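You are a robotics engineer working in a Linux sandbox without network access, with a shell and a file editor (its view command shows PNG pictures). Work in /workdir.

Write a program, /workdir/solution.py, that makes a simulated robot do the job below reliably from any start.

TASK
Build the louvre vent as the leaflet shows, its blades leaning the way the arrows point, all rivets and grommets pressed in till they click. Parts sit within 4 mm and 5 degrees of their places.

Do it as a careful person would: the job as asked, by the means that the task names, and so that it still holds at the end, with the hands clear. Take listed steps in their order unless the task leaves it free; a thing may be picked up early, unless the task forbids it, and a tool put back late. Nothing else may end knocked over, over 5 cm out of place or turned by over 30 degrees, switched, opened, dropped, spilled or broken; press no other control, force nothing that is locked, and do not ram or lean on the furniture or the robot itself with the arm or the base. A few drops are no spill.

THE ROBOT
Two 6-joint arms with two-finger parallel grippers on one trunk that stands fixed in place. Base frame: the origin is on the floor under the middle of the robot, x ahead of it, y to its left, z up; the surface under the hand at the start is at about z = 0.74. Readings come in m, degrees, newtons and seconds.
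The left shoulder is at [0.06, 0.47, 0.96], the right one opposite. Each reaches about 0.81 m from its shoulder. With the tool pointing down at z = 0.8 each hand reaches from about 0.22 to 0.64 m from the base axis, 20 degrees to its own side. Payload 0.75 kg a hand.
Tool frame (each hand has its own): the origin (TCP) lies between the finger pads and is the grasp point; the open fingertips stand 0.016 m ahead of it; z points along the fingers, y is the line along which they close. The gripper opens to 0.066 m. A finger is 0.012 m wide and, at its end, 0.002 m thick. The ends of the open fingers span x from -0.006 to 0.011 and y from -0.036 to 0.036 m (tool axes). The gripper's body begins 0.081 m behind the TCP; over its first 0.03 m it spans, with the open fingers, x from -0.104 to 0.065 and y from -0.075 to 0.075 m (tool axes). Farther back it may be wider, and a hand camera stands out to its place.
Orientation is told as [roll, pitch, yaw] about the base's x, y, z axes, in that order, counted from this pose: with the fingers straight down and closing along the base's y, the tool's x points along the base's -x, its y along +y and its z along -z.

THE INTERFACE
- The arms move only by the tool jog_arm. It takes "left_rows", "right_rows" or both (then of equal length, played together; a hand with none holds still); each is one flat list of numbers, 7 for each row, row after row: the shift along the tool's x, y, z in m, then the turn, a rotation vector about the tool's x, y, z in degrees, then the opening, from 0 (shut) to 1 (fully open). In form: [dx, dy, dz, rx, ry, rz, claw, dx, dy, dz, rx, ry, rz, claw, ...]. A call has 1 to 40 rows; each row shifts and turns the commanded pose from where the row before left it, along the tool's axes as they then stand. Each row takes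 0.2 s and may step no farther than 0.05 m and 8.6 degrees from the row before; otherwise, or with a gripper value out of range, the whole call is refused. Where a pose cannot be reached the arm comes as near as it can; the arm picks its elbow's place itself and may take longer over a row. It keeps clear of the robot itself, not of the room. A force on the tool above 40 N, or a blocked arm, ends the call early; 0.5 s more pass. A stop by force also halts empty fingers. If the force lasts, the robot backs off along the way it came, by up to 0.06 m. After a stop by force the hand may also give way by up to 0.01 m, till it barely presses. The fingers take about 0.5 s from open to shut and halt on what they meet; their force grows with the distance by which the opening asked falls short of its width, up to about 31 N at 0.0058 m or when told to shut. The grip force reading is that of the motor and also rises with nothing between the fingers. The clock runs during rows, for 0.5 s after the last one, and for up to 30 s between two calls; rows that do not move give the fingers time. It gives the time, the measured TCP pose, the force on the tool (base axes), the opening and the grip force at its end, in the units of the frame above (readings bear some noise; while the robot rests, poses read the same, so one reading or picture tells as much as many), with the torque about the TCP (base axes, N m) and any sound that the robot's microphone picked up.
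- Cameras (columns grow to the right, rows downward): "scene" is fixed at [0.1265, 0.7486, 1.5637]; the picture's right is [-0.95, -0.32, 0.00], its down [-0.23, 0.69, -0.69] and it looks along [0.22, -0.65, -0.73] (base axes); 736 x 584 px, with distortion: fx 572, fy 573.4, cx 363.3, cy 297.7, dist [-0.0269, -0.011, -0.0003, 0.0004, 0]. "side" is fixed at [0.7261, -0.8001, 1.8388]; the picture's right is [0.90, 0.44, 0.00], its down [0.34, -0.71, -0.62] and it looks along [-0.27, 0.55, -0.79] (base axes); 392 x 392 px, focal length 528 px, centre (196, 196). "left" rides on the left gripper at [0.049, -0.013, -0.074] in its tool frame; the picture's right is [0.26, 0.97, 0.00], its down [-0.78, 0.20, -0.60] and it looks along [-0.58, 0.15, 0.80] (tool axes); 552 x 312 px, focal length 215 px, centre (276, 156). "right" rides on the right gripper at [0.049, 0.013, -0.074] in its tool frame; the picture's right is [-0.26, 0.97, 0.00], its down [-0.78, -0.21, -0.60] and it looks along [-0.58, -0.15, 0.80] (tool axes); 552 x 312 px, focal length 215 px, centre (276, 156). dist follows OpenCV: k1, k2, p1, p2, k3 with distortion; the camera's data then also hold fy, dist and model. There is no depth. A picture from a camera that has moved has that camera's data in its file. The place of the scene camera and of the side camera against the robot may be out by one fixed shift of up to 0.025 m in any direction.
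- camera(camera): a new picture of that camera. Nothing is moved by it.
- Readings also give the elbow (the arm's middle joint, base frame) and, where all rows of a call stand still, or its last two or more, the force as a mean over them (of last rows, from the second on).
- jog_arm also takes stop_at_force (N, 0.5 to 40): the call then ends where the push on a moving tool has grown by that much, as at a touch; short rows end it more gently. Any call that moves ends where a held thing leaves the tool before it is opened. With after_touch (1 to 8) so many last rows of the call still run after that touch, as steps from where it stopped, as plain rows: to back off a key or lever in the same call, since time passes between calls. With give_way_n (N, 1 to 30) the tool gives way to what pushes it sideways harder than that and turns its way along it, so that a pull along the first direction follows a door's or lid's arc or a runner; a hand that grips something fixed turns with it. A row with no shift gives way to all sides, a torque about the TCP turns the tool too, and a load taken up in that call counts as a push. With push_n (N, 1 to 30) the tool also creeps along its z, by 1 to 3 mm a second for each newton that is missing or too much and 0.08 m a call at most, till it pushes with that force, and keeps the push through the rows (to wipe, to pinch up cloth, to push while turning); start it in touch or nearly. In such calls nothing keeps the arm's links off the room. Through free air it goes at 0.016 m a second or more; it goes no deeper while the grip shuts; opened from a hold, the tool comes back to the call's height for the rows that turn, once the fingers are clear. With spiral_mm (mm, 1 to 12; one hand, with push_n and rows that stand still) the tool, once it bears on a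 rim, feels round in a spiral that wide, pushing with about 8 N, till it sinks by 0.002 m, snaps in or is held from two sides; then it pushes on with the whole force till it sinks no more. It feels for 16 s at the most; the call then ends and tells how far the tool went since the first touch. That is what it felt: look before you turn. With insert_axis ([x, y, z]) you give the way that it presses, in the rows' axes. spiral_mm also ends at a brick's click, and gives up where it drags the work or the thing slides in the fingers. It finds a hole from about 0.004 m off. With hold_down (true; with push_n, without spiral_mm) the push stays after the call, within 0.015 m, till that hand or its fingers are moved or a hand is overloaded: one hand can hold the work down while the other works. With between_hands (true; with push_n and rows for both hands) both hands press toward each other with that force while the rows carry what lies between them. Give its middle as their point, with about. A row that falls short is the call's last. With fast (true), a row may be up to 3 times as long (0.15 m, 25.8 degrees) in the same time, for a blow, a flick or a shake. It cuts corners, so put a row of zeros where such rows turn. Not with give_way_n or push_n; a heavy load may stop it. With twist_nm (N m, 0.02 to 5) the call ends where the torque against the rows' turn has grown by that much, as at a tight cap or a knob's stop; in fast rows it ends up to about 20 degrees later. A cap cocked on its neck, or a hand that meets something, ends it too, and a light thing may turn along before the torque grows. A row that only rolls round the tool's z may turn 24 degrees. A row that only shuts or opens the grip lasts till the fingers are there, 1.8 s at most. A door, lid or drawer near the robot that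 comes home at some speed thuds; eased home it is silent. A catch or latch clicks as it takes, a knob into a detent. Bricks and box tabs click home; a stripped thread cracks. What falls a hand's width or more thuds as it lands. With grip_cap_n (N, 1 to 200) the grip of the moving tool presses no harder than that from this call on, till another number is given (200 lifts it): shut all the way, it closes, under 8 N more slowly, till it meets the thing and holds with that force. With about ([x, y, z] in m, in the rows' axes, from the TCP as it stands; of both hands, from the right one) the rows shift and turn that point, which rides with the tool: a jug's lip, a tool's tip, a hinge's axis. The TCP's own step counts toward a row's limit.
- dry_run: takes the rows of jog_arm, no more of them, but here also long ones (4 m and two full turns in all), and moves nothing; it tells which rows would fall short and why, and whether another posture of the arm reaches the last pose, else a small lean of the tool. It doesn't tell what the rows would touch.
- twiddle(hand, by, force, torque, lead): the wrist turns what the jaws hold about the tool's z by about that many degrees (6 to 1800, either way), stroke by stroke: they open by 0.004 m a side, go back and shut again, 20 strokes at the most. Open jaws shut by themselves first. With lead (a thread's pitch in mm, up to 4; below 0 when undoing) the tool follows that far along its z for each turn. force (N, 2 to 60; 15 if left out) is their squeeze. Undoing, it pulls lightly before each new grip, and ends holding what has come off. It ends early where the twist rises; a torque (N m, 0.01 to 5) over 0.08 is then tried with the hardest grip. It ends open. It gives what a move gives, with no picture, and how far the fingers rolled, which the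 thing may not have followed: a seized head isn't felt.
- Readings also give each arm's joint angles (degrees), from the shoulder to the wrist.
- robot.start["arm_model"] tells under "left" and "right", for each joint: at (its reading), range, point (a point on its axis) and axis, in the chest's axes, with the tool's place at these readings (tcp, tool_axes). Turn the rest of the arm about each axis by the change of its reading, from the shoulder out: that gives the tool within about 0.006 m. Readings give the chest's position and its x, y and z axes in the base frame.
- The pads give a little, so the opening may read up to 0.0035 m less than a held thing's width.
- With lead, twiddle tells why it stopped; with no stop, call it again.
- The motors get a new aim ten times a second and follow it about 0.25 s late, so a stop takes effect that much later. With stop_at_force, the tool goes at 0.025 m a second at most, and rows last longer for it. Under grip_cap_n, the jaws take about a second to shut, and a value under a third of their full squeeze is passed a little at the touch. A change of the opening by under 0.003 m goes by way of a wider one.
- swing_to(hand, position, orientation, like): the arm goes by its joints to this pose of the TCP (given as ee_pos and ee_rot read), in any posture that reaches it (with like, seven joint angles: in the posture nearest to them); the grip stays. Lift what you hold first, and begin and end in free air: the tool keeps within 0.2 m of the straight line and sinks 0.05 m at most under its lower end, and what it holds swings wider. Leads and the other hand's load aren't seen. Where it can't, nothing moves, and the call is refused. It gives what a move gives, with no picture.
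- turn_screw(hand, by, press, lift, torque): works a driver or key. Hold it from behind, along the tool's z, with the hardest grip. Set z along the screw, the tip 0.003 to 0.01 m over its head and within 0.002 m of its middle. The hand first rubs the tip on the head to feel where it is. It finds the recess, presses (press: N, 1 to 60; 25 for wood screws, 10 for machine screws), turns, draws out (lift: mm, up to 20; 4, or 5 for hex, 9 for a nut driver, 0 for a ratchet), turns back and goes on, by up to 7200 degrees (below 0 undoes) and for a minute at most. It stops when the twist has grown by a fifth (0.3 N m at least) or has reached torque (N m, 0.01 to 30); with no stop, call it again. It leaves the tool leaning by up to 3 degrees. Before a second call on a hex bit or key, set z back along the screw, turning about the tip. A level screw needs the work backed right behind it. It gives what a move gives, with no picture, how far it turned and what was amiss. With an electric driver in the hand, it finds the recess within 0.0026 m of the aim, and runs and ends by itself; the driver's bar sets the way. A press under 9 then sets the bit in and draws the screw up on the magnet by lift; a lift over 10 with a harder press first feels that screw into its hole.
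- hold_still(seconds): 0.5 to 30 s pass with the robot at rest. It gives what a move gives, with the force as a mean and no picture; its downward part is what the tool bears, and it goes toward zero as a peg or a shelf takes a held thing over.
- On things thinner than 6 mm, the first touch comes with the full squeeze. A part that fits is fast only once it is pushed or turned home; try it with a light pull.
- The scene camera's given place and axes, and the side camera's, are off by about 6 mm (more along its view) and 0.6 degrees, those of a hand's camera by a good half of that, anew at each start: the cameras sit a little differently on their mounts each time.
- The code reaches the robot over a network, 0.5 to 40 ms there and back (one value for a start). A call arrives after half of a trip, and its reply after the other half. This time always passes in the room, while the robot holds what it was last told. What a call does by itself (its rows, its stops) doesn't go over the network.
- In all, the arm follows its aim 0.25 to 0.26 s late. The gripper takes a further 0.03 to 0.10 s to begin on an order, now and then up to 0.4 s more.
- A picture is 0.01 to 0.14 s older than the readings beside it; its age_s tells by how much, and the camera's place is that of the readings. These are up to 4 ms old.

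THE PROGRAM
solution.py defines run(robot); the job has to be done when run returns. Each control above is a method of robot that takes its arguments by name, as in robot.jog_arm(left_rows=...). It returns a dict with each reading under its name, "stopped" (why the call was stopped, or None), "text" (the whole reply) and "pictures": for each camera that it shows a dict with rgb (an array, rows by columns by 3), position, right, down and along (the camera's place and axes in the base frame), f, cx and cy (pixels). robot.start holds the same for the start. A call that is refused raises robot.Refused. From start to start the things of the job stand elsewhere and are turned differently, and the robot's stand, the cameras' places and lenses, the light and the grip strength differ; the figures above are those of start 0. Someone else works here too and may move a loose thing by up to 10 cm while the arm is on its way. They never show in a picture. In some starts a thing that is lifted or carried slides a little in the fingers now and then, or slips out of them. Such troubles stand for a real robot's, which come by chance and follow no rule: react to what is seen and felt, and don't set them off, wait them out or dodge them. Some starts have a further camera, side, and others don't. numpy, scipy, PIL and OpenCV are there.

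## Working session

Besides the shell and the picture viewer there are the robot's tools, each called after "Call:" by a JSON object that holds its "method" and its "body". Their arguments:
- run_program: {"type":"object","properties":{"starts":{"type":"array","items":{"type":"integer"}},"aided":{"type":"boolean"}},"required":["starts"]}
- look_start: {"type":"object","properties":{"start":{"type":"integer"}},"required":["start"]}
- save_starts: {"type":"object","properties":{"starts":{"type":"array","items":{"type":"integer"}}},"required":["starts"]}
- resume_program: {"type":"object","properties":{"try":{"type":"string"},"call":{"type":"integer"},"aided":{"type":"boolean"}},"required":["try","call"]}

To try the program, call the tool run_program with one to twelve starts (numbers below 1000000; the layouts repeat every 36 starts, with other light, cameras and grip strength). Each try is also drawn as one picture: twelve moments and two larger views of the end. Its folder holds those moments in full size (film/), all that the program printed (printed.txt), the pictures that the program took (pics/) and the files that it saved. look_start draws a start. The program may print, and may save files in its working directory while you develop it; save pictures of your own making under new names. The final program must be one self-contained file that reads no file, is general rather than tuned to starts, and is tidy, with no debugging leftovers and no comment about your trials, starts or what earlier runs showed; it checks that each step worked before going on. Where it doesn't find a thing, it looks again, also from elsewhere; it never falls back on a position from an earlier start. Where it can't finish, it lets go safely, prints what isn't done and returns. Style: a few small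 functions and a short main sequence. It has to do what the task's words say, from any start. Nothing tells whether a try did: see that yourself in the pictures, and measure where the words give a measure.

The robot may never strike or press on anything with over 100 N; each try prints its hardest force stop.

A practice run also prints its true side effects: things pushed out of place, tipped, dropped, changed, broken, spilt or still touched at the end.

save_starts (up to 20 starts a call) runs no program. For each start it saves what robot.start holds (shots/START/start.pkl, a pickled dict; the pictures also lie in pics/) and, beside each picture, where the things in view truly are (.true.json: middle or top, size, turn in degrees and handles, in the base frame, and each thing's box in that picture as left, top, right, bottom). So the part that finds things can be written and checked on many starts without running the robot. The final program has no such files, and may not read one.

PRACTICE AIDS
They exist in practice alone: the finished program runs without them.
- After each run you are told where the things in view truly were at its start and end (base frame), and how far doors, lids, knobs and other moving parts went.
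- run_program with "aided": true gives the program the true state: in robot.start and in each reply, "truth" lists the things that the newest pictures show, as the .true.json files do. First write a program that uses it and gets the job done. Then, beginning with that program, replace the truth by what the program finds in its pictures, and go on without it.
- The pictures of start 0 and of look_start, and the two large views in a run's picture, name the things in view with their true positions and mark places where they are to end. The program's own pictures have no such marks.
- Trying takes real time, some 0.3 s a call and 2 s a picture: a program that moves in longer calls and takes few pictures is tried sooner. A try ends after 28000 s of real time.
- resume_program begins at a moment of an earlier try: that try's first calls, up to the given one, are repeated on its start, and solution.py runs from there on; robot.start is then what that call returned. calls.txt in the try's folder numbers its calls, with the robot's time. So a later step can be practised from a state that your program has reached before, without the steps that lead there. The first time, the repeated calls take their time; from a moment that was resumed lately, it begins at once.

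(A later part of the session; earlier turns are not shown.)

```bash
cd /workdir && cat src/j_hold.py src/k_main.py
```

```text
# ---------------------------------------------------------------- choosing a grasp

GAPE, NEVER, TRIES = 10, 1000, 14
Move = namedtuple("Move", "cost arm grasp seat turn")


def strain(arm, T):
    """What it costs the joints to take a pose and to come to it from above."""
    if T[2, 2] > -0.3:
        return NEVER
    margin = min(arm.margin(T), arm.margin(raised(T, 30)))
    return NEVER if margin < 0 else max(0, 12 - margin) ** 2 / 12 + abs(arm.joints(T)[5]) / 2 + 5 * abs(T[2, 1])


def easiest(arm, poses, opening, ignore):
    """The cost and the number of the best of some poses for the hand."""
    costs, best = [strain(arm, T) for T in poses], (NEVER, 0)
    for k in np.argsort(costs):
        if costs[k] >= best[0]:
            break
        room = arm.room(raised(poses[k], 3), opening * MM, ignore)
        best = min(best, (costs[k] + max(0, 4 - room) * 2 if room > 1 else NEVER, k))
    return best


def plan(cell, part, start, seats):
    """The cheapest way to take a part from the pose start to one of the seats with one grasp."""
    turns, best = part.kind.turns, Move(NEVER, None, None, None, None)
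    for grasp, arm in itertools.product(part.kind.grasps, cell.arms):
        if grasp.cost >= best.cost:
            break
        taking, first = easiest(arm, [start @ T @ grasp.pose for T in turns], grasp.width + GAPE, [part])
        for seat in seats if grasp.cost + taking < best.cost else ():
            goal = seat.pose(seat.steps[-1])
            placing, last = easiest(arm, [goal @ T @ grasp.pose for T in turns], grasp.width + 4, [part])
            cost = grasp.cost + taking + placing + seat.cost
            if cost < best.cost:
                best = Move(cost, arm, grasp._replace(pose=turns[first] @ grasp.pose), seat, turns[last] @ inv(turns[first]))
    return best


def holes(cell):
    """The rivets' holes in the kit's plate."""
    return [Seat(cell.board, at(-150, 189.9 + 55 * k, PLATE), straight(15, 7, 3, 0)) for k in range(4)]


def free(cell, part, seats):
    others = [thing.pose()[:3, 3] for thing in cell.things if thing is not part]
    return [seat for seat in seats if np.linalg.norm(others - seat.pose()[:3, 3], axis=1).min() > 0.025]


def rests(cell, part):
    """Free places where a part can be set down to be taken anew."""
    def rest(place, cost=0):
        return Seat(cell.board, place, straight(5, 0.5), "rough", cost)

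    if not part.kind.is_pin:
        places = {SCREEN: [at(-186, 0, 46.5)], FRAME: [at(10, 275, 0) @ spin(Z, yaw) for yaw in (0, 90, -90)]}
        return [rest(place) for place in places.get(part.kind, ())]
    spots, shape, upright = [at(-180, 125, 0), at(-180, -130, 0)], part.shape, part.pose()[2, 2]
    lying = [rest(spot @ at(0, 0, shape.radius) @ spin(Z, yaw) @ spin(Y, 90), 8) for spot in spots for yaw in (0, 90, 180, 270)]
    standing = [rest(spot @ at(0, 0, shape.stem), 2 if part.kind is GROMMET else 8) for spot in spots]
    return free(cell, part, lying * int(upright < 0.5) + (standing + holes(cell) * (part.kind is RIVET)) * int(upright > -0.5))


def next_move(cell, part, seats):
    """Plans the move to a seat or, where that is much easier, to a resting place on the way."""
    best = plan(cell, part, part.pose(), seats)
    for rest in rests(cell, part) if best.cost > 12 else ():
        first = plan(cell, part, part.pose(), [rest])
        if first.cost + 5 < best.cost:
            cost = first.cost + min(plan(cell, part, rest.pose(), seats).cost, 100) + 5
            best = first._replace(cost=cost) if cost < best.cost else best
    return best


# ---------------------------------------------------------------- picking up and putting down

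def take_hold(arm, thing, grasp):
    """Shuts the fingers on a thing, steering by the hand's camera. Tells whether they hold it."""
    arm.claw = (grasp.width + GAPE) * MM / FULL_OPENING
    arm.travel(raised(thing.pose() @ grasp.pose, 45))
    for within in (2.5, 1.5):
        if not arm.look(thing):
            return False
        arm.settle(raised(thing.pose() @ grasp.pose, 16), within)
    arm.glide(thing.pose() @ grasp.pose, 0.03)
    arm.settle(thing.pose() @ grasp.pose, 1.0, 4)
    arm.grip(0)
    return grips(arm, grasp)


def grips(arm, grasp):
    return abs(arm.opening / MM - grasp.width + 1) < min(2.5, grasp.width / 2.5)


def pick(arm, part, grasp):
    if not take_hold(arm, part, grasp):
        part.lose(arm.cell)
        raise Trouble(f"the {part.name} is not where it was")
    arm.held, arm.undo = part, Move(0, arm, grasp, Seat(part.carrier, part.place.value, straight(18, 9, 0.5), "rough"), np.eye(4))
    place = inv(arm.pose()) @ part.pose()
    part.hand_over(arm, moved_doubt(inv(place) @ pose(FINGERTIP), doubt_of([1, 0.6, 1], [1.2, 2, 1])), place)
    arm.glide(raised(arm.pose(), 20), 0.04)


def observe(move):
    """Looks, with both hands' cameras if the other one watches, at the seat and at the part, which may have slid in the fingers.

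    Tells whether both were seen."""
    arm, part, carrier = move.arm, move.arm.held, move.seat.carrier
    if not grips(arm, move.grasp):
        raise Trouble(f"the {part.name} slipped out of the hand")
    part.loosen([0.6, 0.05, 0.6], [0.3, 1.2, 0.15], inv(part.place.value) @ pose(FINGERTIP))
    eyes = [arm] if arm.other().parked else [arm, arm.other()]
    seat_seen = any([eye.look(carrier) for eye in eyes])
    return any([eye.view.sees(part) for eye in reversed(eyes)]) and (seat_seen or move.seat.manner == "rough")


def tool_for(move, step):
    """The hand's pose that holds the part at a step on its way into the seat."""
    return move.seat.pose(step) @ move.turn @ inv(move.arm.held.place.value)


def lag(part, T, way):
    """By how many mm a part's hindmost corner lies short of the pose T."""
    points = part.shape.surface()
    return ((carry(part.pose(), points) - carry(T, points)) @ way).max() / MM


def advance(move, step):
    """Moves the held part on by a step, with a light push if need be. Tells whether it got there without catching."""
    arm, seat = move.arm, move.seat
    for force in (0, 3):
        arm.glide(tool_for(move, step), 0.02, push=-seat.way() * force)
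        if seat.manner == "watched":
            observe(move)
        if lag(arm.held, seat.pose(step) @ move.turn, seat.way()) < 2.8:
            return True
    return False


def enter(move):
    """Lines the held part up and moves it in. Where it catches, it is lifted and tried again a little aside."""
    arm, seat, first = move.arm, move.seat, move.seat.steps[0]
    arm.travel(raised(tool_for(move, first), 18))
    if seat.manner == "watched":
        watch(arm.other(), seat.pose(first)[:3, 3])
    observe(move)
    for attempt in range(TRIES):
        aside = at(*0.5 * np.sqrt(attempt) * np.array([np.cos(2.4 * attempt), np.sin(2.4 * attempt)]), 0)
        arm.settle(raised(tool_for(move, first), 1), 2)
        if not observe(move):
            raise Trouble(f"the {arm.held.name} is not seen over its place")
        arm.settle(tool_for(move, aside @ first), 0.8)
        for count, step in enumerate(seat.steps[1:], 1):
            if not advance(move, aside @ step):
                break
        else:
            return
        for step in reversed(seat.steps[:count]):
            arm.glide(tool_for(move, aside @ step), 0.04, push=np.zeros(3))
    raise Trouble(f"the {arm.held.name} does not go in")


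def press(arm, T, snaps, forces):
    """Pushes down at a pose, harder and harder, till a pin is heard to snap, and then eases off."""
    for force in forces:
        if arm.cell.snaps <= snaps:
            arm.glide(T, push=-Z * force)
    arm.glide(arm.pose(), push=-Z)


def release(move):
    """Opens the fingers a little and draws them back."""
    arm, seat, part = move.arm, move.seat, move.arm.held
    fall = np.linalg.norm(seat.steps[-1][:3, 3]) / MM
    part.hand_over(seat.carrier, doubt_of([1, 1, 1 + fall / 5], [1, 1, 0.7]), seat.place @ move.turn)
    arm.cell.jolt()
    arm.held = None
    arm.grip(move.grasp.width + 5)
    arm.glide(pose(seat.way() * 25 * MM) @ arm.pose())


def thumb(arm, T, pin, snaps):
    """Presses a pin home with the shut fingertips. The hand held it at the pose T."""
    top = pin.shape.height - 2.6
    arm.grip(0)
    arm.settle(raised(T, top + 4), 1.2)
    press(arm, raised(T, top - 1), snaps, (5, 12, 20, 28))
    arm.glide(raised(arm.pose(), 20))


def sits(move, part):
    arm = move.arm
    arm.claw = (move.grasp.width + 25) * MM / FULL_OPENING
    arm.glide(raised(arm.pose(), 15))
    eyes = [arm] if arm.other().parked else [arm.other(), arm]
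    for eye in eyes:
        eye.look(part.carrier)
    if not any([eye.view.sees(part) for eye in eyes]):
        return False
    miss = gap(move.seat.pose() @ move.turn, part.pose())
    return np.linalg.norm(miss[:3]) < 3 * MM and np.linalg.norm(miss[3:]) < 3.5 * DEG


def put(move):
    arm, part, cell, snaps = move.arm, move.arm.held, move.arm.cell, move.arm.cell.snaps
    enter(move)
    home = tool_for(move, np.eye(4))
    if move.seat.manner == "snaps":
        press(arm, home, snaps, (5, 10, 16))
    release(move)
    if move.seat.manner == "snaps" and cell.snaps <= snaps:
        thumb(arm, home, part, snaps)
        if cell.snaps <= snaps:
            raise Trouble(f"the {part.name} does not click")
    if not sits(move, part) and move.seat.manner in ("plain", "watched"):
        raise Trouble(f"the {part.name} does not sit in its place")


def bring(cell, part, seats):
    """Brings a part to one of the seats, by way of resting places if need be."""
    find(cell, part)
    for _ in range(4):
        move = next_move(cell, part, seats)
        if move.cost >= NEVER:
            break
        pick(move.arm, part, move.grasp)
        put(move)
        if move.seat in seats:
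            return
    raise Trouble(f"the {part.name} could not be brought to its place")


# ---------------------------------------------------------------- when something goes amiss

def put_back(arm):
    """Returns the held part to where it was taken from, or at the least lets go of it close over that place."""
    move = arm.undo
    try:
        enter(move)
    except Trouble:
        arm.glide(tool_for(move, move.seat.steps[-1]), 0.02, push=np.zeros(3))
    release(move)


def clear_hands(cell):
    for arm in cell.arms:
        if arm.held and grips(arm, arm.undo.grasp):
            put_back(arm)
        elif arm.held:
            arm.held.lose(cell)
            arm.held = None
        if arm.pose()[2, 3] < 0.9:
            arm.grip(arm.opening / MM + 5)
            arm.glide(raised(arm.pose(), 30))


def recover(cell):
    """Empties and lifts the hands, and makes sure of the board's place."""
    clear_hands(cell)
    if not look_at(cell, cell.housing.pose()[:3, 3], 0.3).sees(cell.housing):
        find_housing(cell, cell.board)


def insist(cell, step, *arguments):
    """Does a step, and begins it anew when it goes amiss."""
    for attempt in range(5):
        try:
            if attempt:
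                recover(cell)
            return step(cell, *arguments)
        except Trouble as trouble:
            print(f"{trouble}; that was attempt {attempt + 1}")
            last = trouble
    raise last


# ---------------------------------------------------------------- sliding the board

SWERVE = 0.85
RAILS = [Grasp(grasp_at((x, side * 54.7, 6), lean), 14, cost) for x, lean, cost in ((-185, 0, 0), (-223, 20, 3)) for side in (-1, 1)]


def pull(arm, way):
    """Moves the gripped board along a level way, learning the force that it takes. Tells how far it went."""
    start, push, count = arm.pose(), 14 * unit(way), int(np.linalg.norm(way) / 0.008) + 1
    for share in np.r_[np.arange(1, count + 1) / count, 1]:
        goal = pose(way * share) @ start
        arm.glide(goal, 0.04, push)
        push = np.clip(push + 800 * (goal - arm.pose())[:3, 3], [-26, -10, -4], [26, 10, 4])
    arm.relax()
    return (arm.pose() - start)[:3, 3] * [1, 1, 0]


def next_leg(cell, goal):
    """The arm, the rail and the way for the next stretch. Each rail turns the board a little, so they are used by turns."""
    way, askew, legs = (goal - cell.board.pose())[:3, 3], gap(cell.board.pose(), goal)[5], []
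    riding = [thing for thing in cell.things if thing is cell.board or thing.carrier not in (None, cell.table)]
    for arm, rail in itertools.product(cell.arms, RAILS):
        mends = -np.sign(rail.pose[1, 3] * way[0]) * askew / SWERVE
        length = np.clip((abs(way[0]) + mends) / 2 + 0.004, min(0.02, abs(way[0])), min(0.07, abs(way[0])))
        leg, T = np.array([np.sign(way[0]) * length, np.clip(way[1], -0.05 * length, 0.05 * length), 0]), cell.board.pose() @ rail.pose
        cost = rail.cost + sum(easiest(arm, [end], rail.width + GAPE, ignore)[0] for end, ignore in ((T, []), (pose(leg) @ T, riding)))
        legs.append((cost - 300 * mends, arm, rail, leg))
    cost, *leg = min(legs, key=lambda leg: leg[0])
    if cost > NEVER / 2:
        raise Trouble("no hand can slide the board")
    return leg


def slide_board(cell, goal, within):
    """Slides the board, with all that is on it, by the rails of its comb rack, to within so many mm of the pose goal()."""
    board = cell.board
    for _ in range(10):
        if abs(goal()[0, 3] - board.pose()[0, 3]) < within * MM:
            return
        arm, rail, leg = next_leg(cell, goal())
        if not take_hold(arm, board, rail):
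            raise Trouble("the board was not gripped")
        moved, hold = pull(arm, leg), pose(rail.pose[:3, 3])
        arm.grip(rail.width + GAPE)
        swerve = hold @ spin(Z, -np.sign(hold[1, 3]) * SWERVE * moved[0] / DEG) @ inv(hold)
        board.place.value = inv(cell.table.pose()) @ pose(moved) @ board.pose() @ swerve
        board.loosen([2.5, 2.5, 0.1], [0.02, 0.02, 1.2], hold)
        arm.glide(raised(arm.pose(), 50))
        arm.claw = 1.0
        arm.move(raised(board.pose() @ grasp_at((-120, rail.pose[1, 3] / MM, 0), 20), 170))
        arm.look(board)
    raise Trouble("the board does not slide")


# ---------------------------------------------------------------- the job

WORKING_DISTANCE = 0.463
CORNERS = ((1, -1), (-1, -1), (1, 1), (-1, 1))


def survey(cell):
    for arm in cell.arms:
        calibrate(arm)
    find_housing(cell, cell.table)
    orient(cell, cell.housing, (0, 118, FOOT))
    insist(cell, find, cell.frame)


def gather_rivets(cell):
    """Stands the loose rivets that are within reach in the plate's holes, where they ride safely with the board."""
    insist(cell, seek, *cell.rivets)
    for rivet in cell.rivets:
        seats = free(cell, rivet, holes(cell))
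        stowed = any(np.linalg.norm((seat.pose() - rivet.pose())[:3, 3]) < 3 * MM for seat in seats)
        if not stowed and not rivet.lost() and next_move(cell, rivet, seats).cost < 60:
            insist(cell, bring, rivet, seats)


def draw_board_near(cell):
    insist(cell, slide_board, lambda: shift(min(WORKING_DISTANCE - cell.table.pose()[0, 3], 0)) @ cell.table.pose(), 9)


def fit_grommets(cell):
    for grommet, (x, y) in zip(cell.grommets, CORNERS):
        insist(cell, bring, grommet, [Seat(cell.housing, at(x * 55, y * 122, FOOT), straight(9, 1), "snaps")])


def fit_screen(cell):
    """The screen goes in tilted, which makes it narrower, and is levelled between the walls."""
    steps = [at(0, 0, out) @ spin(X, tilt) for out, tilt in ((72, 10), (61, 10), (45, 10), (30, 10), (12, 0), (1, 0))]
    insist(cell, bring, cell.screen, [Seat(cell.housing, at(0, 0, FOOT), steps, "watched")])


def fit_combs(cell):
    """A comb goes in clear of its wall, is laid against it and slides down behind the ribs."""
    for comb, side in zip(cell.combs, (-1, 1)):
        steps = [at(0, -side * inward, out) for out, inward in ((52, 2.5), (44, 2.5), (43, -0.5), (34, -0.5), (24, 0), (16, 0))]
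        insist(cell, bring, comb, [Seat(cell.housing, at(0, side * 86, FOOT + 3) @ spin(Z, -90), steps, "watched")])
        cell.landmarks.append(comb)


def fit_blades(cell):
    slant = spin(Y, -SLOT_LEAN)
    for blade, slot in zip(cell.blades, (2, 1, 0, 5, 4, 3)):
        right, left = [comb.place.value[:3, 3] for comb in cell.combs]
        between = shift((left + right)[0] / 2) @ spin(Z, heading(left - right) - 90)
        place = between @ at(-49.5 + 24 * slot, 0, FOOT + 21.5) @ slant
        insist(cell, bring, blade, [Seat(cell.housing, place, straight(41, 34, 27, 18, 10, way=slant[:3, 2]), "watched")])


def fit_frame(cell):
    cell.frame.loosen([4, 4, 1], [1, 1, 2])
    insist(cell, bring, cell.frame, [Seat(cell.housing, at(0, 0, RIM - 9), straight(13, 4, 0), "watched")])
    cell.landmarks[2:] = [cell.frame]


def fit_rivets(cell):
    for rivet, (x, y) in zip(sorted(cell.rivets, key=lambda rivet: rivet.pose()[1, 3]), CORNERS):
        insist(cell, bring, rivet, [Seat(cell.frame, at(x * 94, y * 62, 12), straight(15, 7, 3, 0), "snaps")])


def clear_away(cell):
    """Lets go of everything, returns the board to its place and draws the hands back."""
    clear_hands(cell)
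    insist(cell, slide_board, cell.table.pose, 8)
    for arm in cell.arms:
        arm.park()


STEPS = [survey, gather_rivets, draw_board_near, gather_rivets, fit_grommets, fit_screen, fit_combs, fit_blades, fit_frame, fit_rivets]


def run(robot):
    cell = Cell(robot)
    for steps in (STEPS, [clear_away]):
        for done, step in enumerate(steps):
            try:
                step(cell)
            except Trouble as trouble:
                print(f"Not done, because {trouble}:", ", ".join(left.__name__.replace("_", " ") for left in steps[done:]))
                break
```

```bash
cd /workdir && cat debug.py body.py build.py lg.sh sh.py dv.py ed.py; ls; ls runs 2>/dev/null | tail -30
```

```text
# ================================================================ development hooks
import pickle, time, traceback
np.set_printoptions(precision=1, suppress=True, linewidth=220)
LOG, TXT, FITS, NP = [], [], [], [0]
def say(*a):
    TXT.append(' '.join(str(x) for x in a))
def show6(e): return np.r_[e[:3] * 1e3, e[3:] / DEG].round(1)
class Spy:
    def __init__(s, robot): s.r = robot; s.start = robot.start; s.Refused = robot.Refused; s.n = 0; s.truth = robot.start.get('truth'); s.t = 0
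    def __getattr__(s, name):
        def call(**k):
            s.n += 1
            try: r = getattr(s.r, name)(**k)
            except s.r.Refused as e: say('REFUSED', s.n, name, e); LOG.append((name, k, str(e))); raise
            LOG.append((name, k, {a: (b if a != 'pictures' else {c: {u: v for u, v in p.items() if u != 'rgb'} for c, p in b.items()}) for a, b in r.items()}))
            s.t = r.get('t', s.t)
            if name == 'camera': NP[0] += 1; s.truth = r.get('truth')
            else:
                extra = [l for l in r['text'].split('\n') if not l.startswith(('t:', 'left_', 'right_', 'chest', 'left joints', 'right joints'))]
                if extra or r['stopped']: say(f'  ! call {s.n} t{s.t}', r['stopped'], ' | '.join(extra)[:300])
            return r
        return call
_fit, _match, _view, QS = View.fit, match, View.__init__, []
def match(*a):
    r = _match(*a); QS.append(r[2]); return r
def view_init(self, arm): _view(self, arm); self.number = NP[0]
View.__init__ = view_init
def fit(self, shape, function, others=(), loose=()):
    QS.clear(); a = function(); ok = _fit(self, shape, function, others, loose); b = function()
    name = next((t.name for t in self.cell.things if t.shape is shape), 'all')
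    wide = ok and len(QS) > 1 and QS[1] > max(FOUND, QS[0] + 0.06); q = QS[1] if wide else QS[0]
    FITS.append((self.number, self.arm.hand, name, q, a, b, self.arm.opening, self.arm.mount.value, None))
    if q > 0: say(f'    pic {self.number} {self.arm.hand[0]} {name} ' + ('WIDE ' if wide else '') + 'q' + '/'.join(f'{x:.2f}' for x in QS), show6(gap(a, b)))
    return ok
View.fit = fit
_best = View.best_of
def best_of(self, shape, poses, doubt, others=()):
    q, T = _best(self, shape, poses, doubt, others)
    if q > 0.5 or len(poses) > 1: say(f'    best pic {NP[0]} q{q:.2f}', None if T is None else (T[:3, 3] * 1e3, T[:3, 2].round(1), round(heading(T[:3, 0]))))
    return q, T
View.best_of = best_of
SPY = []
def stamp(): return f'[call {SPY[0].n} t{SPY[0].t:.0f}]'
def traced(name, before=None, after=None):
    f = globals()[name]
    def g(*a, **k):
        if before: say(name, stamp(), before(*a, **k))
        try: r = f(*a, **k)
        except Trouble as e:
            if not hasattr(e, 'told'): e.told = 1; say('TROUBLE', stamp(), name, e)
            raise
        if after: say(name + ' ->', stamp(), after(r, *a, **k))
        return r
    globals()[name] = g
def lean_of(T): return round(np.arccos(np.clip(-T[2, 2], -1, 1)) / DEG)
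traced('next_move', None, lambda m, cell, part, seats: f'{part.name} NO PLAN' if m.arm is None else f'{part.name} {m.arm.hand} cost {m.cost:.1f} lean {lean_of(part.pose() @ m.grasp.pose)}>{lean_of(m.seat.pose() @ m.turn @ m.grasp.pose)} from {(inv(cell.board.pose()) @ part.pose())[:3, 3] * 1e3} to {m.seat.place[:3, 3] * 1e3} final {m.seat in seats}')
traced('take_hold', None, lambda r, arm, thing, grasp: f'{r} {thing.name} opening {arm.opening * 1e3:.1f} err {show6(gap(thing.pose() @ grasp.pose, arm.pose()))} q {arm.q / DEG}')
traced('seek', lambda cell, *p: p[0].name, lambda r, cell, *p: [((inv(cell.board.pose()) @ x.pose())[:3, 3] * 1e3).round().tolist() + [round(float(x.pose()[2, 2]), 1), round(heading(x.pose()[:3, 0]))] for x in p])
traced('next_leg', None, lambda r, cell, goal: f'{r[0].hand} rail {r[1].pose[:3, 3] * 1e3} leg {r[2] * 1e3} left {show6(gap(cell.board.pose(), goal))}')
traced('pull', None, lambda r, arm, way: f'{r * 1e3} F {arm.force}')
traced('slide_board', None, lambda r, cell, goal, w: f'{show6(gap(cell.board.pose(), goal()))} board {cell.board.pose()[:3,3]*1e3} {heading(cell.board.pose()[:3,0]):.1f}')
traced('sits', None, lambda r, move, part: f'{r} {part.name} {show6(gap(move.seat.pose() @ move.turn, part.pose()))}')
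traced('orient', None, lambda r, cell, thing, mark: f'{thing.name} {heading(thing.pose()[:3,0]):.0f}')
traced('thumb', lambda *a: '')
for n in ('pick', 'put', 'press', 'find_housing', 'bring', 'slide_board'): traced(n)
for n in ('recover', 'put_back'): traced(n, lambda *a: '')
_lag, _advance, _odds, MOVE = lag, advance, View.odds, []
def miss_of(move, step):
    A, B = move.seat.pose(step), move.arm.held.pose() @ inv(move.turn); R = move.seat.carrier.pose()[:3, :3]
    return np.r_[(B - A)[:3, 3] @ R * 1e3, A[:3, :3] @ gap(A, B)[3:] @ R / DEG].round(1)
def lag(part, T, way):
    r = _lag(part, T, way); move, step = MOVE
    say(f'  at {np.linalg.norm(step[:3, 3]) * 1e3:.0f} lag {r:.1f}', miss_of(move, step), 'F', move.arm.force.round()); return r
def advance(move, step):
    aside = step @ inv(move.seat.steps[1])
    if abs(aside[2, 3]) < 1e-5 and np.abs(aside[:3, 3]).max() < 0.0022:
        say('  lined', stamp(), miss_of(move, move.seat.steps[0]), 'aside', aside[:2, 3] * 1e3, 'waist', round(heading(move.arm.pose()[:3, 3] - SHOULDERS[move.arm.hand])))
    MOVE[:] = move, step; return _advance(move, step)
def odds(self, thing, turned):
    r = _odds(self, thing, turned); say(f'    odds {r:.1f}'); return r
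View.odds = odds
def truth_of(cell, thing, centre):
    p = carry(thing.pose(), np.array(centre) * MM)
    T = [t for t in cell.robot.truth or [] if thing.name in t['name']]
    if T:
        t = min(T, key=lambda t: np.linalg.norm(t['centre'] - p)); say('  truth', thing.name, (t['centre'] - p) * 1e3, t['yaw'], t['tilt'])
_print = print
def print(*a): say('PRINT', *a); _print(*a)
def guarded(main):
    def run(robot):
        t0 = time.process_time(); spy = Spy(robot); SPY[:] = [spy]
        try: main(spy)
        except Exception: say(traceback.format_exc()[-900:]); print(traceback.format_exc()[-120:])
        open('log.txt', 'w').write('\n'.join(TXT) + '\n')
        pickle.dump(({k: v for k, v in robot.start.items() if k != 'pictures'}, LOG, FITS), open('log.pkl', 'wb'))
        print('calls', spy.n, 'pics', NP[0], 'sim', spy.t, 'cpu', round(time.process_time() - t0))
    return run
STEPS[:] = [survey, draw_board_near, fit_screen, fit_combs, fit_blades, fit_frame, fit_rivets]
FAILS = [0]
def insist(cell, step, *arguments):
    for attempt in range(2):
        try:
            if attempt: recover(cell)
            return step(cell, *arguments)
        except Trouble as trouble:
            say('PRINT', trouble); last = trouble
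    FAILS[0] += 1
    if FAILS[0] > 1 or step is not bring or arguments[0].name in ('screen', 'comb'): raise last
    clear_hands(cell)
def clear_away(cell): clear_hands(cell); [a.park() for a in cell.arms]
TRIES = 5
import glob,sys
core=''.join(open(f).read() for f in sorted(glob.glob('/workdir/src/*.py')))
if __name__=='__main__':
    s=core
    if len(sys.argv)>1: s+=open('/workdir/debug.py').read()+(open(sys.argv[1]).read() if sys.argv[1]!='dev' else '')+'\nrun = guarded(run)\n'
    compile(s,'solution.py','exec');open('/workdir/solution.py','w').write(s);print(len(s.split('\n')),'lines')
#!/bin/bash
# lg.sh run [from-pattern] : short log
sed -n "/${2:-.}/,\$p" runs/$1/log.txt | grep -v -e "^    pic [0-9]* . [a-z]* q0.[5-9]" -e "^    best" -e "^seek \[" -e "^next_leg" -e "^pull" -e odds -e "None stops so far" -e "^    pic .* \(all\|housing\|board\) q" | sed '/^Traceback/,$d; /File "/,$d' | sed 's/  */ /g; s/\[ /[/g; s/ \]/]/g; s/-0\. /0 /g; s/-0\.\]/0]/g; s/\. / /g; s/\.\]/]/g; s/\[call /[/; s/ -> / /; s/ ! call / !/; s/ waist.*//; s/ aside \[0 0\]//; s/ q \[.*//' | cut -c1-170
# sh.py run cols scale picnos... : pictures with fitted outlines
exec(open('dv.py').read())
d,start,LOG,FITS,pics=load(sys.argv[1]);S={'board':board_shape(),'housing':housing_shape(),**{k.name:k.shape for k in(GROMMET,RIVET,SCREEN,COMB,BLADE,FRAME)}}
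ims=[]
for a in sys.argv[4:]:
    n=int(a.rstrip('r'));F=[f for f in FITS if f[0]==n and f[2] in S and a[-1]!='r'];rgb=rgb_of(pics[n])
    im=draw(rgb,[(S[f[2]].seen_from(inv(f[5])[:3,3]),f[5]) for f in F],finger_mask(F[0][7],F[0][6]) if F else None,s=float(sys.argv[3]),gamma=.65)
    cv2.putText(im,f'{n} '+' '.join(f'{f[2]}{f[3]:.2f}' for f in F),(3,14),0,.5,(0,255,255));ims.append(im)
sheet(ims,int(sys.argv[2]))
import pickle,glob,json,sys,time,build
exec(build.core)
np.set_printoptions(precision=2,suppress=True,linewidth=200)
_d=open('/workdir/dev.py').read();exec(_d[_d.index('def campose'):])
def load(run):
    d=f'/workdir/runs/{run}';start,LOG,FITS=pickle.load(open(d+'/log.pkl','rb'))
    pics=[f for f in sorted(glob.glob(d+'/pics/*.png'),key=lambda f:int(f.split('/')[-1].split('_')[0])) if not f.split('/')[-1].startswith('000_')]
    return d,start,LOG,FITS,[None]+pics
def rgb_of(f): return cv2.imread(f)[:,:,::-1].copy()
def aims(LOG):
    A={}
    for n,(name,k,r) in enumerate(LOG):
        if isinstance(r,str): continue
        if name=='swing_to': A[k['hand']]=pose(k['position'],Rotation.from_euler('xyz',k['orientation'],degrees=True).as_matrix()@DOWN)
        for h in('left','right'):
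            for row in np.reshape(k.get(h+'_rows',[]),(-1,7)): A[h]=A[h]@nudge(np.r_[row[:3],row[3:6]*DEG])
        yield n+1,name,k,r,dict(A)
import re
class F:
    def __init__(s,n): import glob; s.p=glob.glob(f'/workdir/src/{n}_*.py')[0] if len(n)==1 else n; s.s=open(s.p).read()
    def __enter__(s): return s
    def __exit__(s,t,*a):
        if t is None: open(s.p,'w').write(s.s)
    def rep(s,a,b):
        assert s.s.count(a)==1,(s.s.count(a),a); s.s=s.s.replace(a,b)
    def span(s,name,indent=''):
        m=re.search(r'^%s(def|class) %s\b.*?(?=\n\n%s|\n?\Z)'%(indent,name,r'\n' if not indent else r'(?:\n|    def )'),s.s,re.S|re.M); assert m,name; return m.span()
    def fn(s,name,new,indent=''):
        a,b=s.span(name,indent)
        if not new: s.s=s.s[:a].rstrip('\n')+s.s[b:]
        else: s.s=s.s[:a]+new.strip('\n')+s.s[b:]
    def me(s,name,new): s.fn(name,new,'    ')
P.pkl
arm0.py
ba0.pkl
ba0.py
ba1.py
body.py
build.py
cams34.pkl
crop.py
debug.py
dev.py
dims.py
dv.py
ed.py
fake.py
fing.py
geo.py
kin.py
lg.sh
loc6.pkl
model0.py
mont.py
offl.py
pics
runs
sh.py
shots
show.py
solution.py
src
start0
t1.py
t10.py
t11.py
t12.py
t13.py
t14.py
t15.py
t16.py
t17.py
t18.py
t19.py
t2.py
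t20.py
t3.py
t4.py
t5.py
t6.py
t7.py
t8.py
t9.py
tmp
truth.py
v34
004_start34
005_start4
006_start15
006_start18
006_start21
006_start7
007_start7
008_start15
009_start15
010_start7
011_start15
011_start34
011_start35
011_start4
012_start0
012_start13
012_start22
012_start26
012_start3
012_start34
012_start6
012_start8
013_start0
013_start13
013_start15
013_start22
013_start26
013_start3
013_start34
013_start8
```

```bash
cd /workdir && sed -n '/def campose/,$p' dev.py; cat dims.py; cat fake.py; cat offl.py
```

```text
def campose(c):
    U,_,V=np.linalg.svd(np.array([c['right'],c['down'],c['along']]).T); return pose(c['position'],U@V)
def toolpose(h,r): return pose(r[h+'_ee_pos'],Rotation.from_euler('xyz',r[h+'_ee_rot'],degrees=True).as_matrix()@np.diag([-1.,1,-1]))
def roughmask(h):
    m=np.zeros((312,552),np.uint8)
    for poly in([(205,118),(216,140),(185,312),(0,312),(0,200)],[(335,82),(552,92),(552,312),(450,312),(335,112)]):
        poly=np.array(poly)
        if h=='left': poly[:,0]=552-poly[:,0]
        cv2.fillPoly(m,[poly],1)
    return m>0
def draw(rgb,items,blocked=None,s=2,gamma=.75,others=()):
    im=cv2.resize((255*(rgb[:,:,::-1]/255.)**gamma).astype(np.uint8),None,fx=s,fy=s,interpolation=cv2.INTER_CUBIC)
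    if blocked is None: blocked=np.zeros(rgb.shape[:2],bool)
    img=np.zeros(rgb.shape,np.float32)
    for k,(S,T) in enumerate(items):
        pr=Probes(img,blocked,S,T,list(others)+[it for j,it in enumerate(items) if j!=k],4)
        for e in project(carry(T,S.edges[pr.index])):
            a,b=(e+.5)*s-.5; a,b=a*.8+b*.2,a*.2+b*.8
            cv2.line(im,tuple((a*16).astype(int).tolist()),tuple((b*16).astype(int).tolist()),[(0,255,0),(255,0,255),(255,255,0),(0,0,255)][k%4],1,cv2.LINE_AA,4)
    return im
def sheet(ims,cols,out='tmp/a.png'):
    ims=list(ims)
    while len(ims)%cols: ims.append(np.zeros_like(ims[0]))
    cv2.imwrite(out,np.vstack([np.hstack(ims[r:r+cols]) for r in range(0,len(ims),cols)]))
def rectify(rgb,T,o,u,v,ur,vr,s=4,gamma=.6,grid=10):
    "T body->camera; plane through o (mm) spanned by u,v"
    uu,vv=np.meshgrid(np.arange(ur[0],ur[1],1/s),np.arange(vr[1],vr[0],-1/s))
    P=(np.array(o)+uu[...,None]*np.array(u)+vv[...,None]*np.array(v))*MM
    im=cv2.remap((255*(rgb[:,:,::-1]/255.)**gamma).astype(np.uint8),project(carry(T,P)).astype(np.float32),None,cv2.INTER_CUBIC)
    for a in range(int(np.ceil(ur[0]/grid))*grid,int(ur[1]),grid):
        for b in range(int(np.ceil(vr[0]/grid))*grid,int(vr[1]),grid):
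            cv2.circle(im,(int((a-ur[0])*s),int((vr[1]-b)*s)),1,(0,255,0),-1)
        if a%(2*grid)==0: cv2.putText(im,str(a),(int((a-ur[0])*s)-10,12),0,.4,(255,255,255),1)
    for b in range(int(np.ceil(vr[0]/grid))*grid,int(vr[1]),grid):
        if b%(2*grid)==0: cv2.putText(im,str(b),(0,int((vr[1]-b)*s)+4),0,.4,(255,255,255),1)
    return im
def stack(ims,out='tmp/a.png',axis=0):
    w=max(i.shape[1-axis] for i in ims)
    ims=[cv2.copyMakeBorder(i,0,(w-i.shape[0])*axis,0,(w-i.shape[1])*(1-axis),0) for i in ims]
    im=np.concatenate(ims,axis); cv2.imwrite(out,im); return im
# generic refit of the numbers in shape functions: dims.fit(spec, items)
exec(open('dv.py').read())
import re
SRC=open('src/e_shapes.py').read()
def source(name): return re.search(r'def %s\(.*?(?=\n\n\n)'%name,SRC,re.S).group(0)
def make(name,vals):
    s=re.sub(r'(?<![\w.])(\d+\.?\d*|PLATE|TABLE)(?![\w.])',lambda m:f'({vals[m.group(1)]!r})' if m.group(1) in vals else m.group(1),source(name));g=dict(globals());exec(s,g);return g[name]()
def fit(spec,items,rounds=4,fixed={},aims={}):
    """spec: {function: [literals]}; items: (image file, mask, T, functions, others)"""
    keys=[(f,l) for f in spec for l in spec[f]];v0=np.array([float(eval(l)) for f,l in keys]);v=v0.copy();Ts=[it[2] for it in items]
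    v0=np.array([aims.get(k,x) for k,x in zip(keys,v0)])
    w=np.array([1/fixed.get(k,2.0)**2 for k in keys]);ims=[edge_image(rgb_of(it[0])).astype(np.float16) for it in items]
    for r in range(rounds):
        vals={f:{l:float(v[i]+1e-4*np.sin(i+1)) for i,(g,l) in enumerate(keys) if g==f} for f in spec};S={f:make(f,vals[f]) for f in spec};D={f:np.zeros((len(S[f].edges),3,len(keys))) for f in spec}
        for i,(f,l) in enumerate(keys): D[f][:,:,i]=(make(f,{**vals[f],l:vals[f][l]+1e-7}).edges-S[f].edges).mean(1)/1e-7
        H=np.diag(w);g=w*(v0-v);back=[];Q=[]
        for n,(it,im) in enumerate(zip(items,ims)):
            whole=Shape();whole.edges=np.concatenate([S[f].edges for f in it[3]]);whole.boxes=np.concatenate([S[f].boxes for f in it[3]])
            p=Probes(im.astype(np.float32),it[1],whole,Ts[n],it[4],4)
            if p.count<15: back.append(None);continue
            o,t=p.nearest_edges();Q.append(t.sum()/p.weight.sum());t=t/(1+(o/.7)**2)*.3
            A=p.jacobian;B=np.einsum('ni,nik->nk',A[:,:3],np.concatenate([D[f] for f in it[3]])[p.index])
            N=np.linalg.inv((A.T*t)@A+np.linalg.inv(doubt_of(3,1)));C=(A.T*t)@B;a=(A.T*t)@o
            H=H+(B.T*t)@B-C.T@N@C;g=g+(B.T*t)@o-C.T@N@a;back.append((N,C,a))
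        dv=np.linalg.solve(H,g)*(r>0);v=v+dv
        for n,b in enumerate(back):
            if b: Ts[n]=Ts[n]@nudge(b[0]@(b[2]-b[1]@dv))
        print('round',r,'quality',round(np.mean(Q),4),len(Q),flush=True)
    sd=np.sqrt(np.diag(np.linalg.inv(H)))
    for f in spec: print(f,' '.join(f'{l}>{v[i]:.1f}'+(f'(±{sd[i]:.1f})' if sd[i]>.25 else '') for i,(g,l) in enumerate(keys) if g==f))
    return Ts
SHAPES={'housing':housing_shape(),**{k.name:k.shape for k in(GROMMET,RIVET,SCREEN,COMB,BLADE,FRAME)}}
def collect(runs,name,functions,keep=lambda run,n,names:True,q=.55,step=1):
    items=[]
    for run in runs:
        d,start,LOG,FITS,pics=load(run)
        for n in sorted({f[0] for f in FITS}):
            F={f[2]:f for f in FITS if f[0]==n and f[3]>SEEN}
            if name in F and F[name][3]>q and keep(run,n,F):
                f=F[name];items.append((pics[n],finger_mask(f[7],f[6]),f[5],functions,[(SHAPES[k],g[5]) for k,g in F.items() if k in SHAPES and k!=name and k+'_shape' not in functions]))
    return items[::step]
# offline stand-in: ideal arms, perfect sight. Checks code paths, clearances, reach and time.
src=open('offl.py').read();exec(src[:src.index('OUT=[]')])
class Fake:
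    Refused=RuntimeError
    def __init__(s,start):
        s.start=start;s.t=0;s.n=0;s.cmd={};s.open={'left':.066,'right':.066};s.low=[];s.cell=None
        s.T={h:pose(start[h+'_ee_pos'],Rotation.from_euler('xyz',start[h+'_ee_rot'],degrees=True).as_matrix()@DOWN) for h in s.open}
    def reply(s,text=''):
        r={'stopped':None,'text':text}
        for h,T in s.T.items(): r.update({h+'_ee_pos':T[:3,3],h+'_ee_rot':Rotation.from_matrix(T[:3,:3]@DOWN).as_euler('xyz',degrees=True),h+'_opening':s.open[h],h+'_wrist_force':[0,0,0]})
        return r
    def go(s,h):
        q=joints_for(h,s.cmd[h]);q=q+sag(h,q+sag(h,q));p=joints_for(h,s.T[h]);s.T[h]=chain(h,np.clip(p,q-FRICTION,q+FRICTION))[0]
    def swing_to(s,hand,position,orientation,like):
        s.cmd[hand]=pose(position,Rotation.from_euler('xyz',orientation,degrees=True).as_matrix()@DOWN);s.go(hand);s.t+=1.5;return s.reply()
    def jog_arm(s,**k):
        h='left' if 'left_rows' in k else 'right';s.n+=1;s.t+=.5;o='left' if h=='right' else 'right'
        for row in np.reshape(k[h+'_rows'],(-1,7)):
            s.cmd[h]=s.cmd[h]@nudge(np.r_[row[:3],row[3:6]*DEG]);s.go(h);s.open[h]=row[6]*FULL_OPENING;s.t+=.2
            s.low.append((HAND_SHAPE.distance(carry(inv(s.T[o])@s.T[h],hand_points(.06))),s.n))
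        return s.reply()
class View:
    def __init__(s,arm): s.arm=arm;s.cell=arm.cell;PIC[0]+=1
    def locate(s): return True
    def sees(s,t): return True
    def best_of(s,*a): return 0,None
    def odds(s,t,T): return 10*T[0,0]
PIC=[0]
def calibrate(arm): arm.swing(joints_for(arm.hand, hand_pose((0.36, arm.side * 0.17, 1.04), 0, 15)))
def find_housing(cell,a): pass
def seek(cell,*parts):
    for p in parts:
        if p.lost(): p.place.value=free(cell,p,holes(cell))[0].place
def grips(arm,g): return True
def slide_board(cell,goal,w): cell.board.place.value=inv(cell.table.pose())@goal()
def lag(*a): return 0
_press=press
def press(arm,T,snaps,forces): _press(arm,T,snaps,forces[:1]);arm.cell.snaps+=bool(forces)
_watch=watch
def watch(arm,point):
    _watch(arm,point);e=arm.eye();d=point-e[:3,3];W.append(f'{arm.hand[0]}{np.linalg.norm(d)*100:.0f}/{np.arccos(-unit(d)[2])/DEG:.0f}/{heading(d):.0f}')
if __name__=='__main__':
  for s in map(int,sys.argv[1:]):
    cell=setup(s);f=Fake(cell.robot.start);cell.robot=f;Cell_=Cell;Cell=lambda r:cell;W=[];PIC[0]=0;t0=time.time()
    try: run(f)
    except Trouble as e: print('TROUBLE',e)
    Cell=Cell_;print(s,f'sim {f.t:.0f} calls {f.n} pics {PIC[0]} nearest hands {min(f.low)[0]*1e3:.0f}@{min(f.low)[1]} cpu {time.time()-t0:.0f}',' '.join(W),flush=True)
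# offline planner check with true places
exec(open('dv.py').read())
from truth import things
class R: pass
def setup(s):
    r=R();r.start=pickle.load(open(f'shots/{s}/start.pkl','rb'));cell=Cell(r);T=things(s)
    cb=sorted([t for t in T if 'comb' in t['name']],key=lambda t:-t['centre'][0])[0]
    B=pose([*cb["centre"][:2],.752],turn(Z*cb["yaw"]*DEG))@at(155,0,0);cell.table.place.value=B
    f=[t for t in T if 'frame' in t['name']][0];cell.frame.place.value=inv(B)@pose([*f['centre'][:2],.752])@spin(Z,f['yaw']+90)
    for rv,t in zip(cell.rivets,[t for t in T if 'rivet' in t['name']]):
        P=pose(t['centre'])@spin(Z,t['yaw'])@(spin(Y,90) if 60<t['tilt']<120 else spin(X,180) if t['tilt']>120 else np.eye(4))@at(0,0,1)
        rv.place.value=inv(B)@P
    return cell
OUT=[]
def pick(arm,part,grasp): arm.held_=part;arm.g=grasp.pose
def put(move):
    arm,seat,turn=move.arm,move.seat,move.turn
    part=arm.held_;T0=part.pose()@arm.g;part.carrier=seat.carrier;part.place.value=seat.place@turn;T1=seat.pose(seat.early)@turn@arm.g
    ln=lambda T:np.arccos(-T[2,2])/DEG
    OUT.append(f'{part.name[0]}{arm.hand[0].upper()}{ln(T0):.0f}>{ln(T1):.0f}m{min(arm.margin(T0),arm.margin(T1)):.0f}')
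for s in map(int,sys.argv[1:]):
    cell=setup(s);OUT.clear();t0=time.time()
    def stow(cell):
        for rv in cell.rivets:
            if rv.place.value[2,3]<-.1: rv.place.value=free(cell,rv,holes(cell))[0].place;continue
            bring(cell,rv,free(cell,rv,holes(cell)))
        cell.board.place.value=shift(WORKING_DISTANCE-cell.board.pose()[0,3])
    for step in (stow,fit_grommets, fit_screen, fit_combs, fit_blades, fit_frame, fit_rivets):
        try: step(cell)
        except Trouble as e: OUT.append(f'!!{e}!!')
        OUT.append('|')
    print(s,' '.join(OUT),f'{time.time()-t0:.0f}s',flush=True)
```

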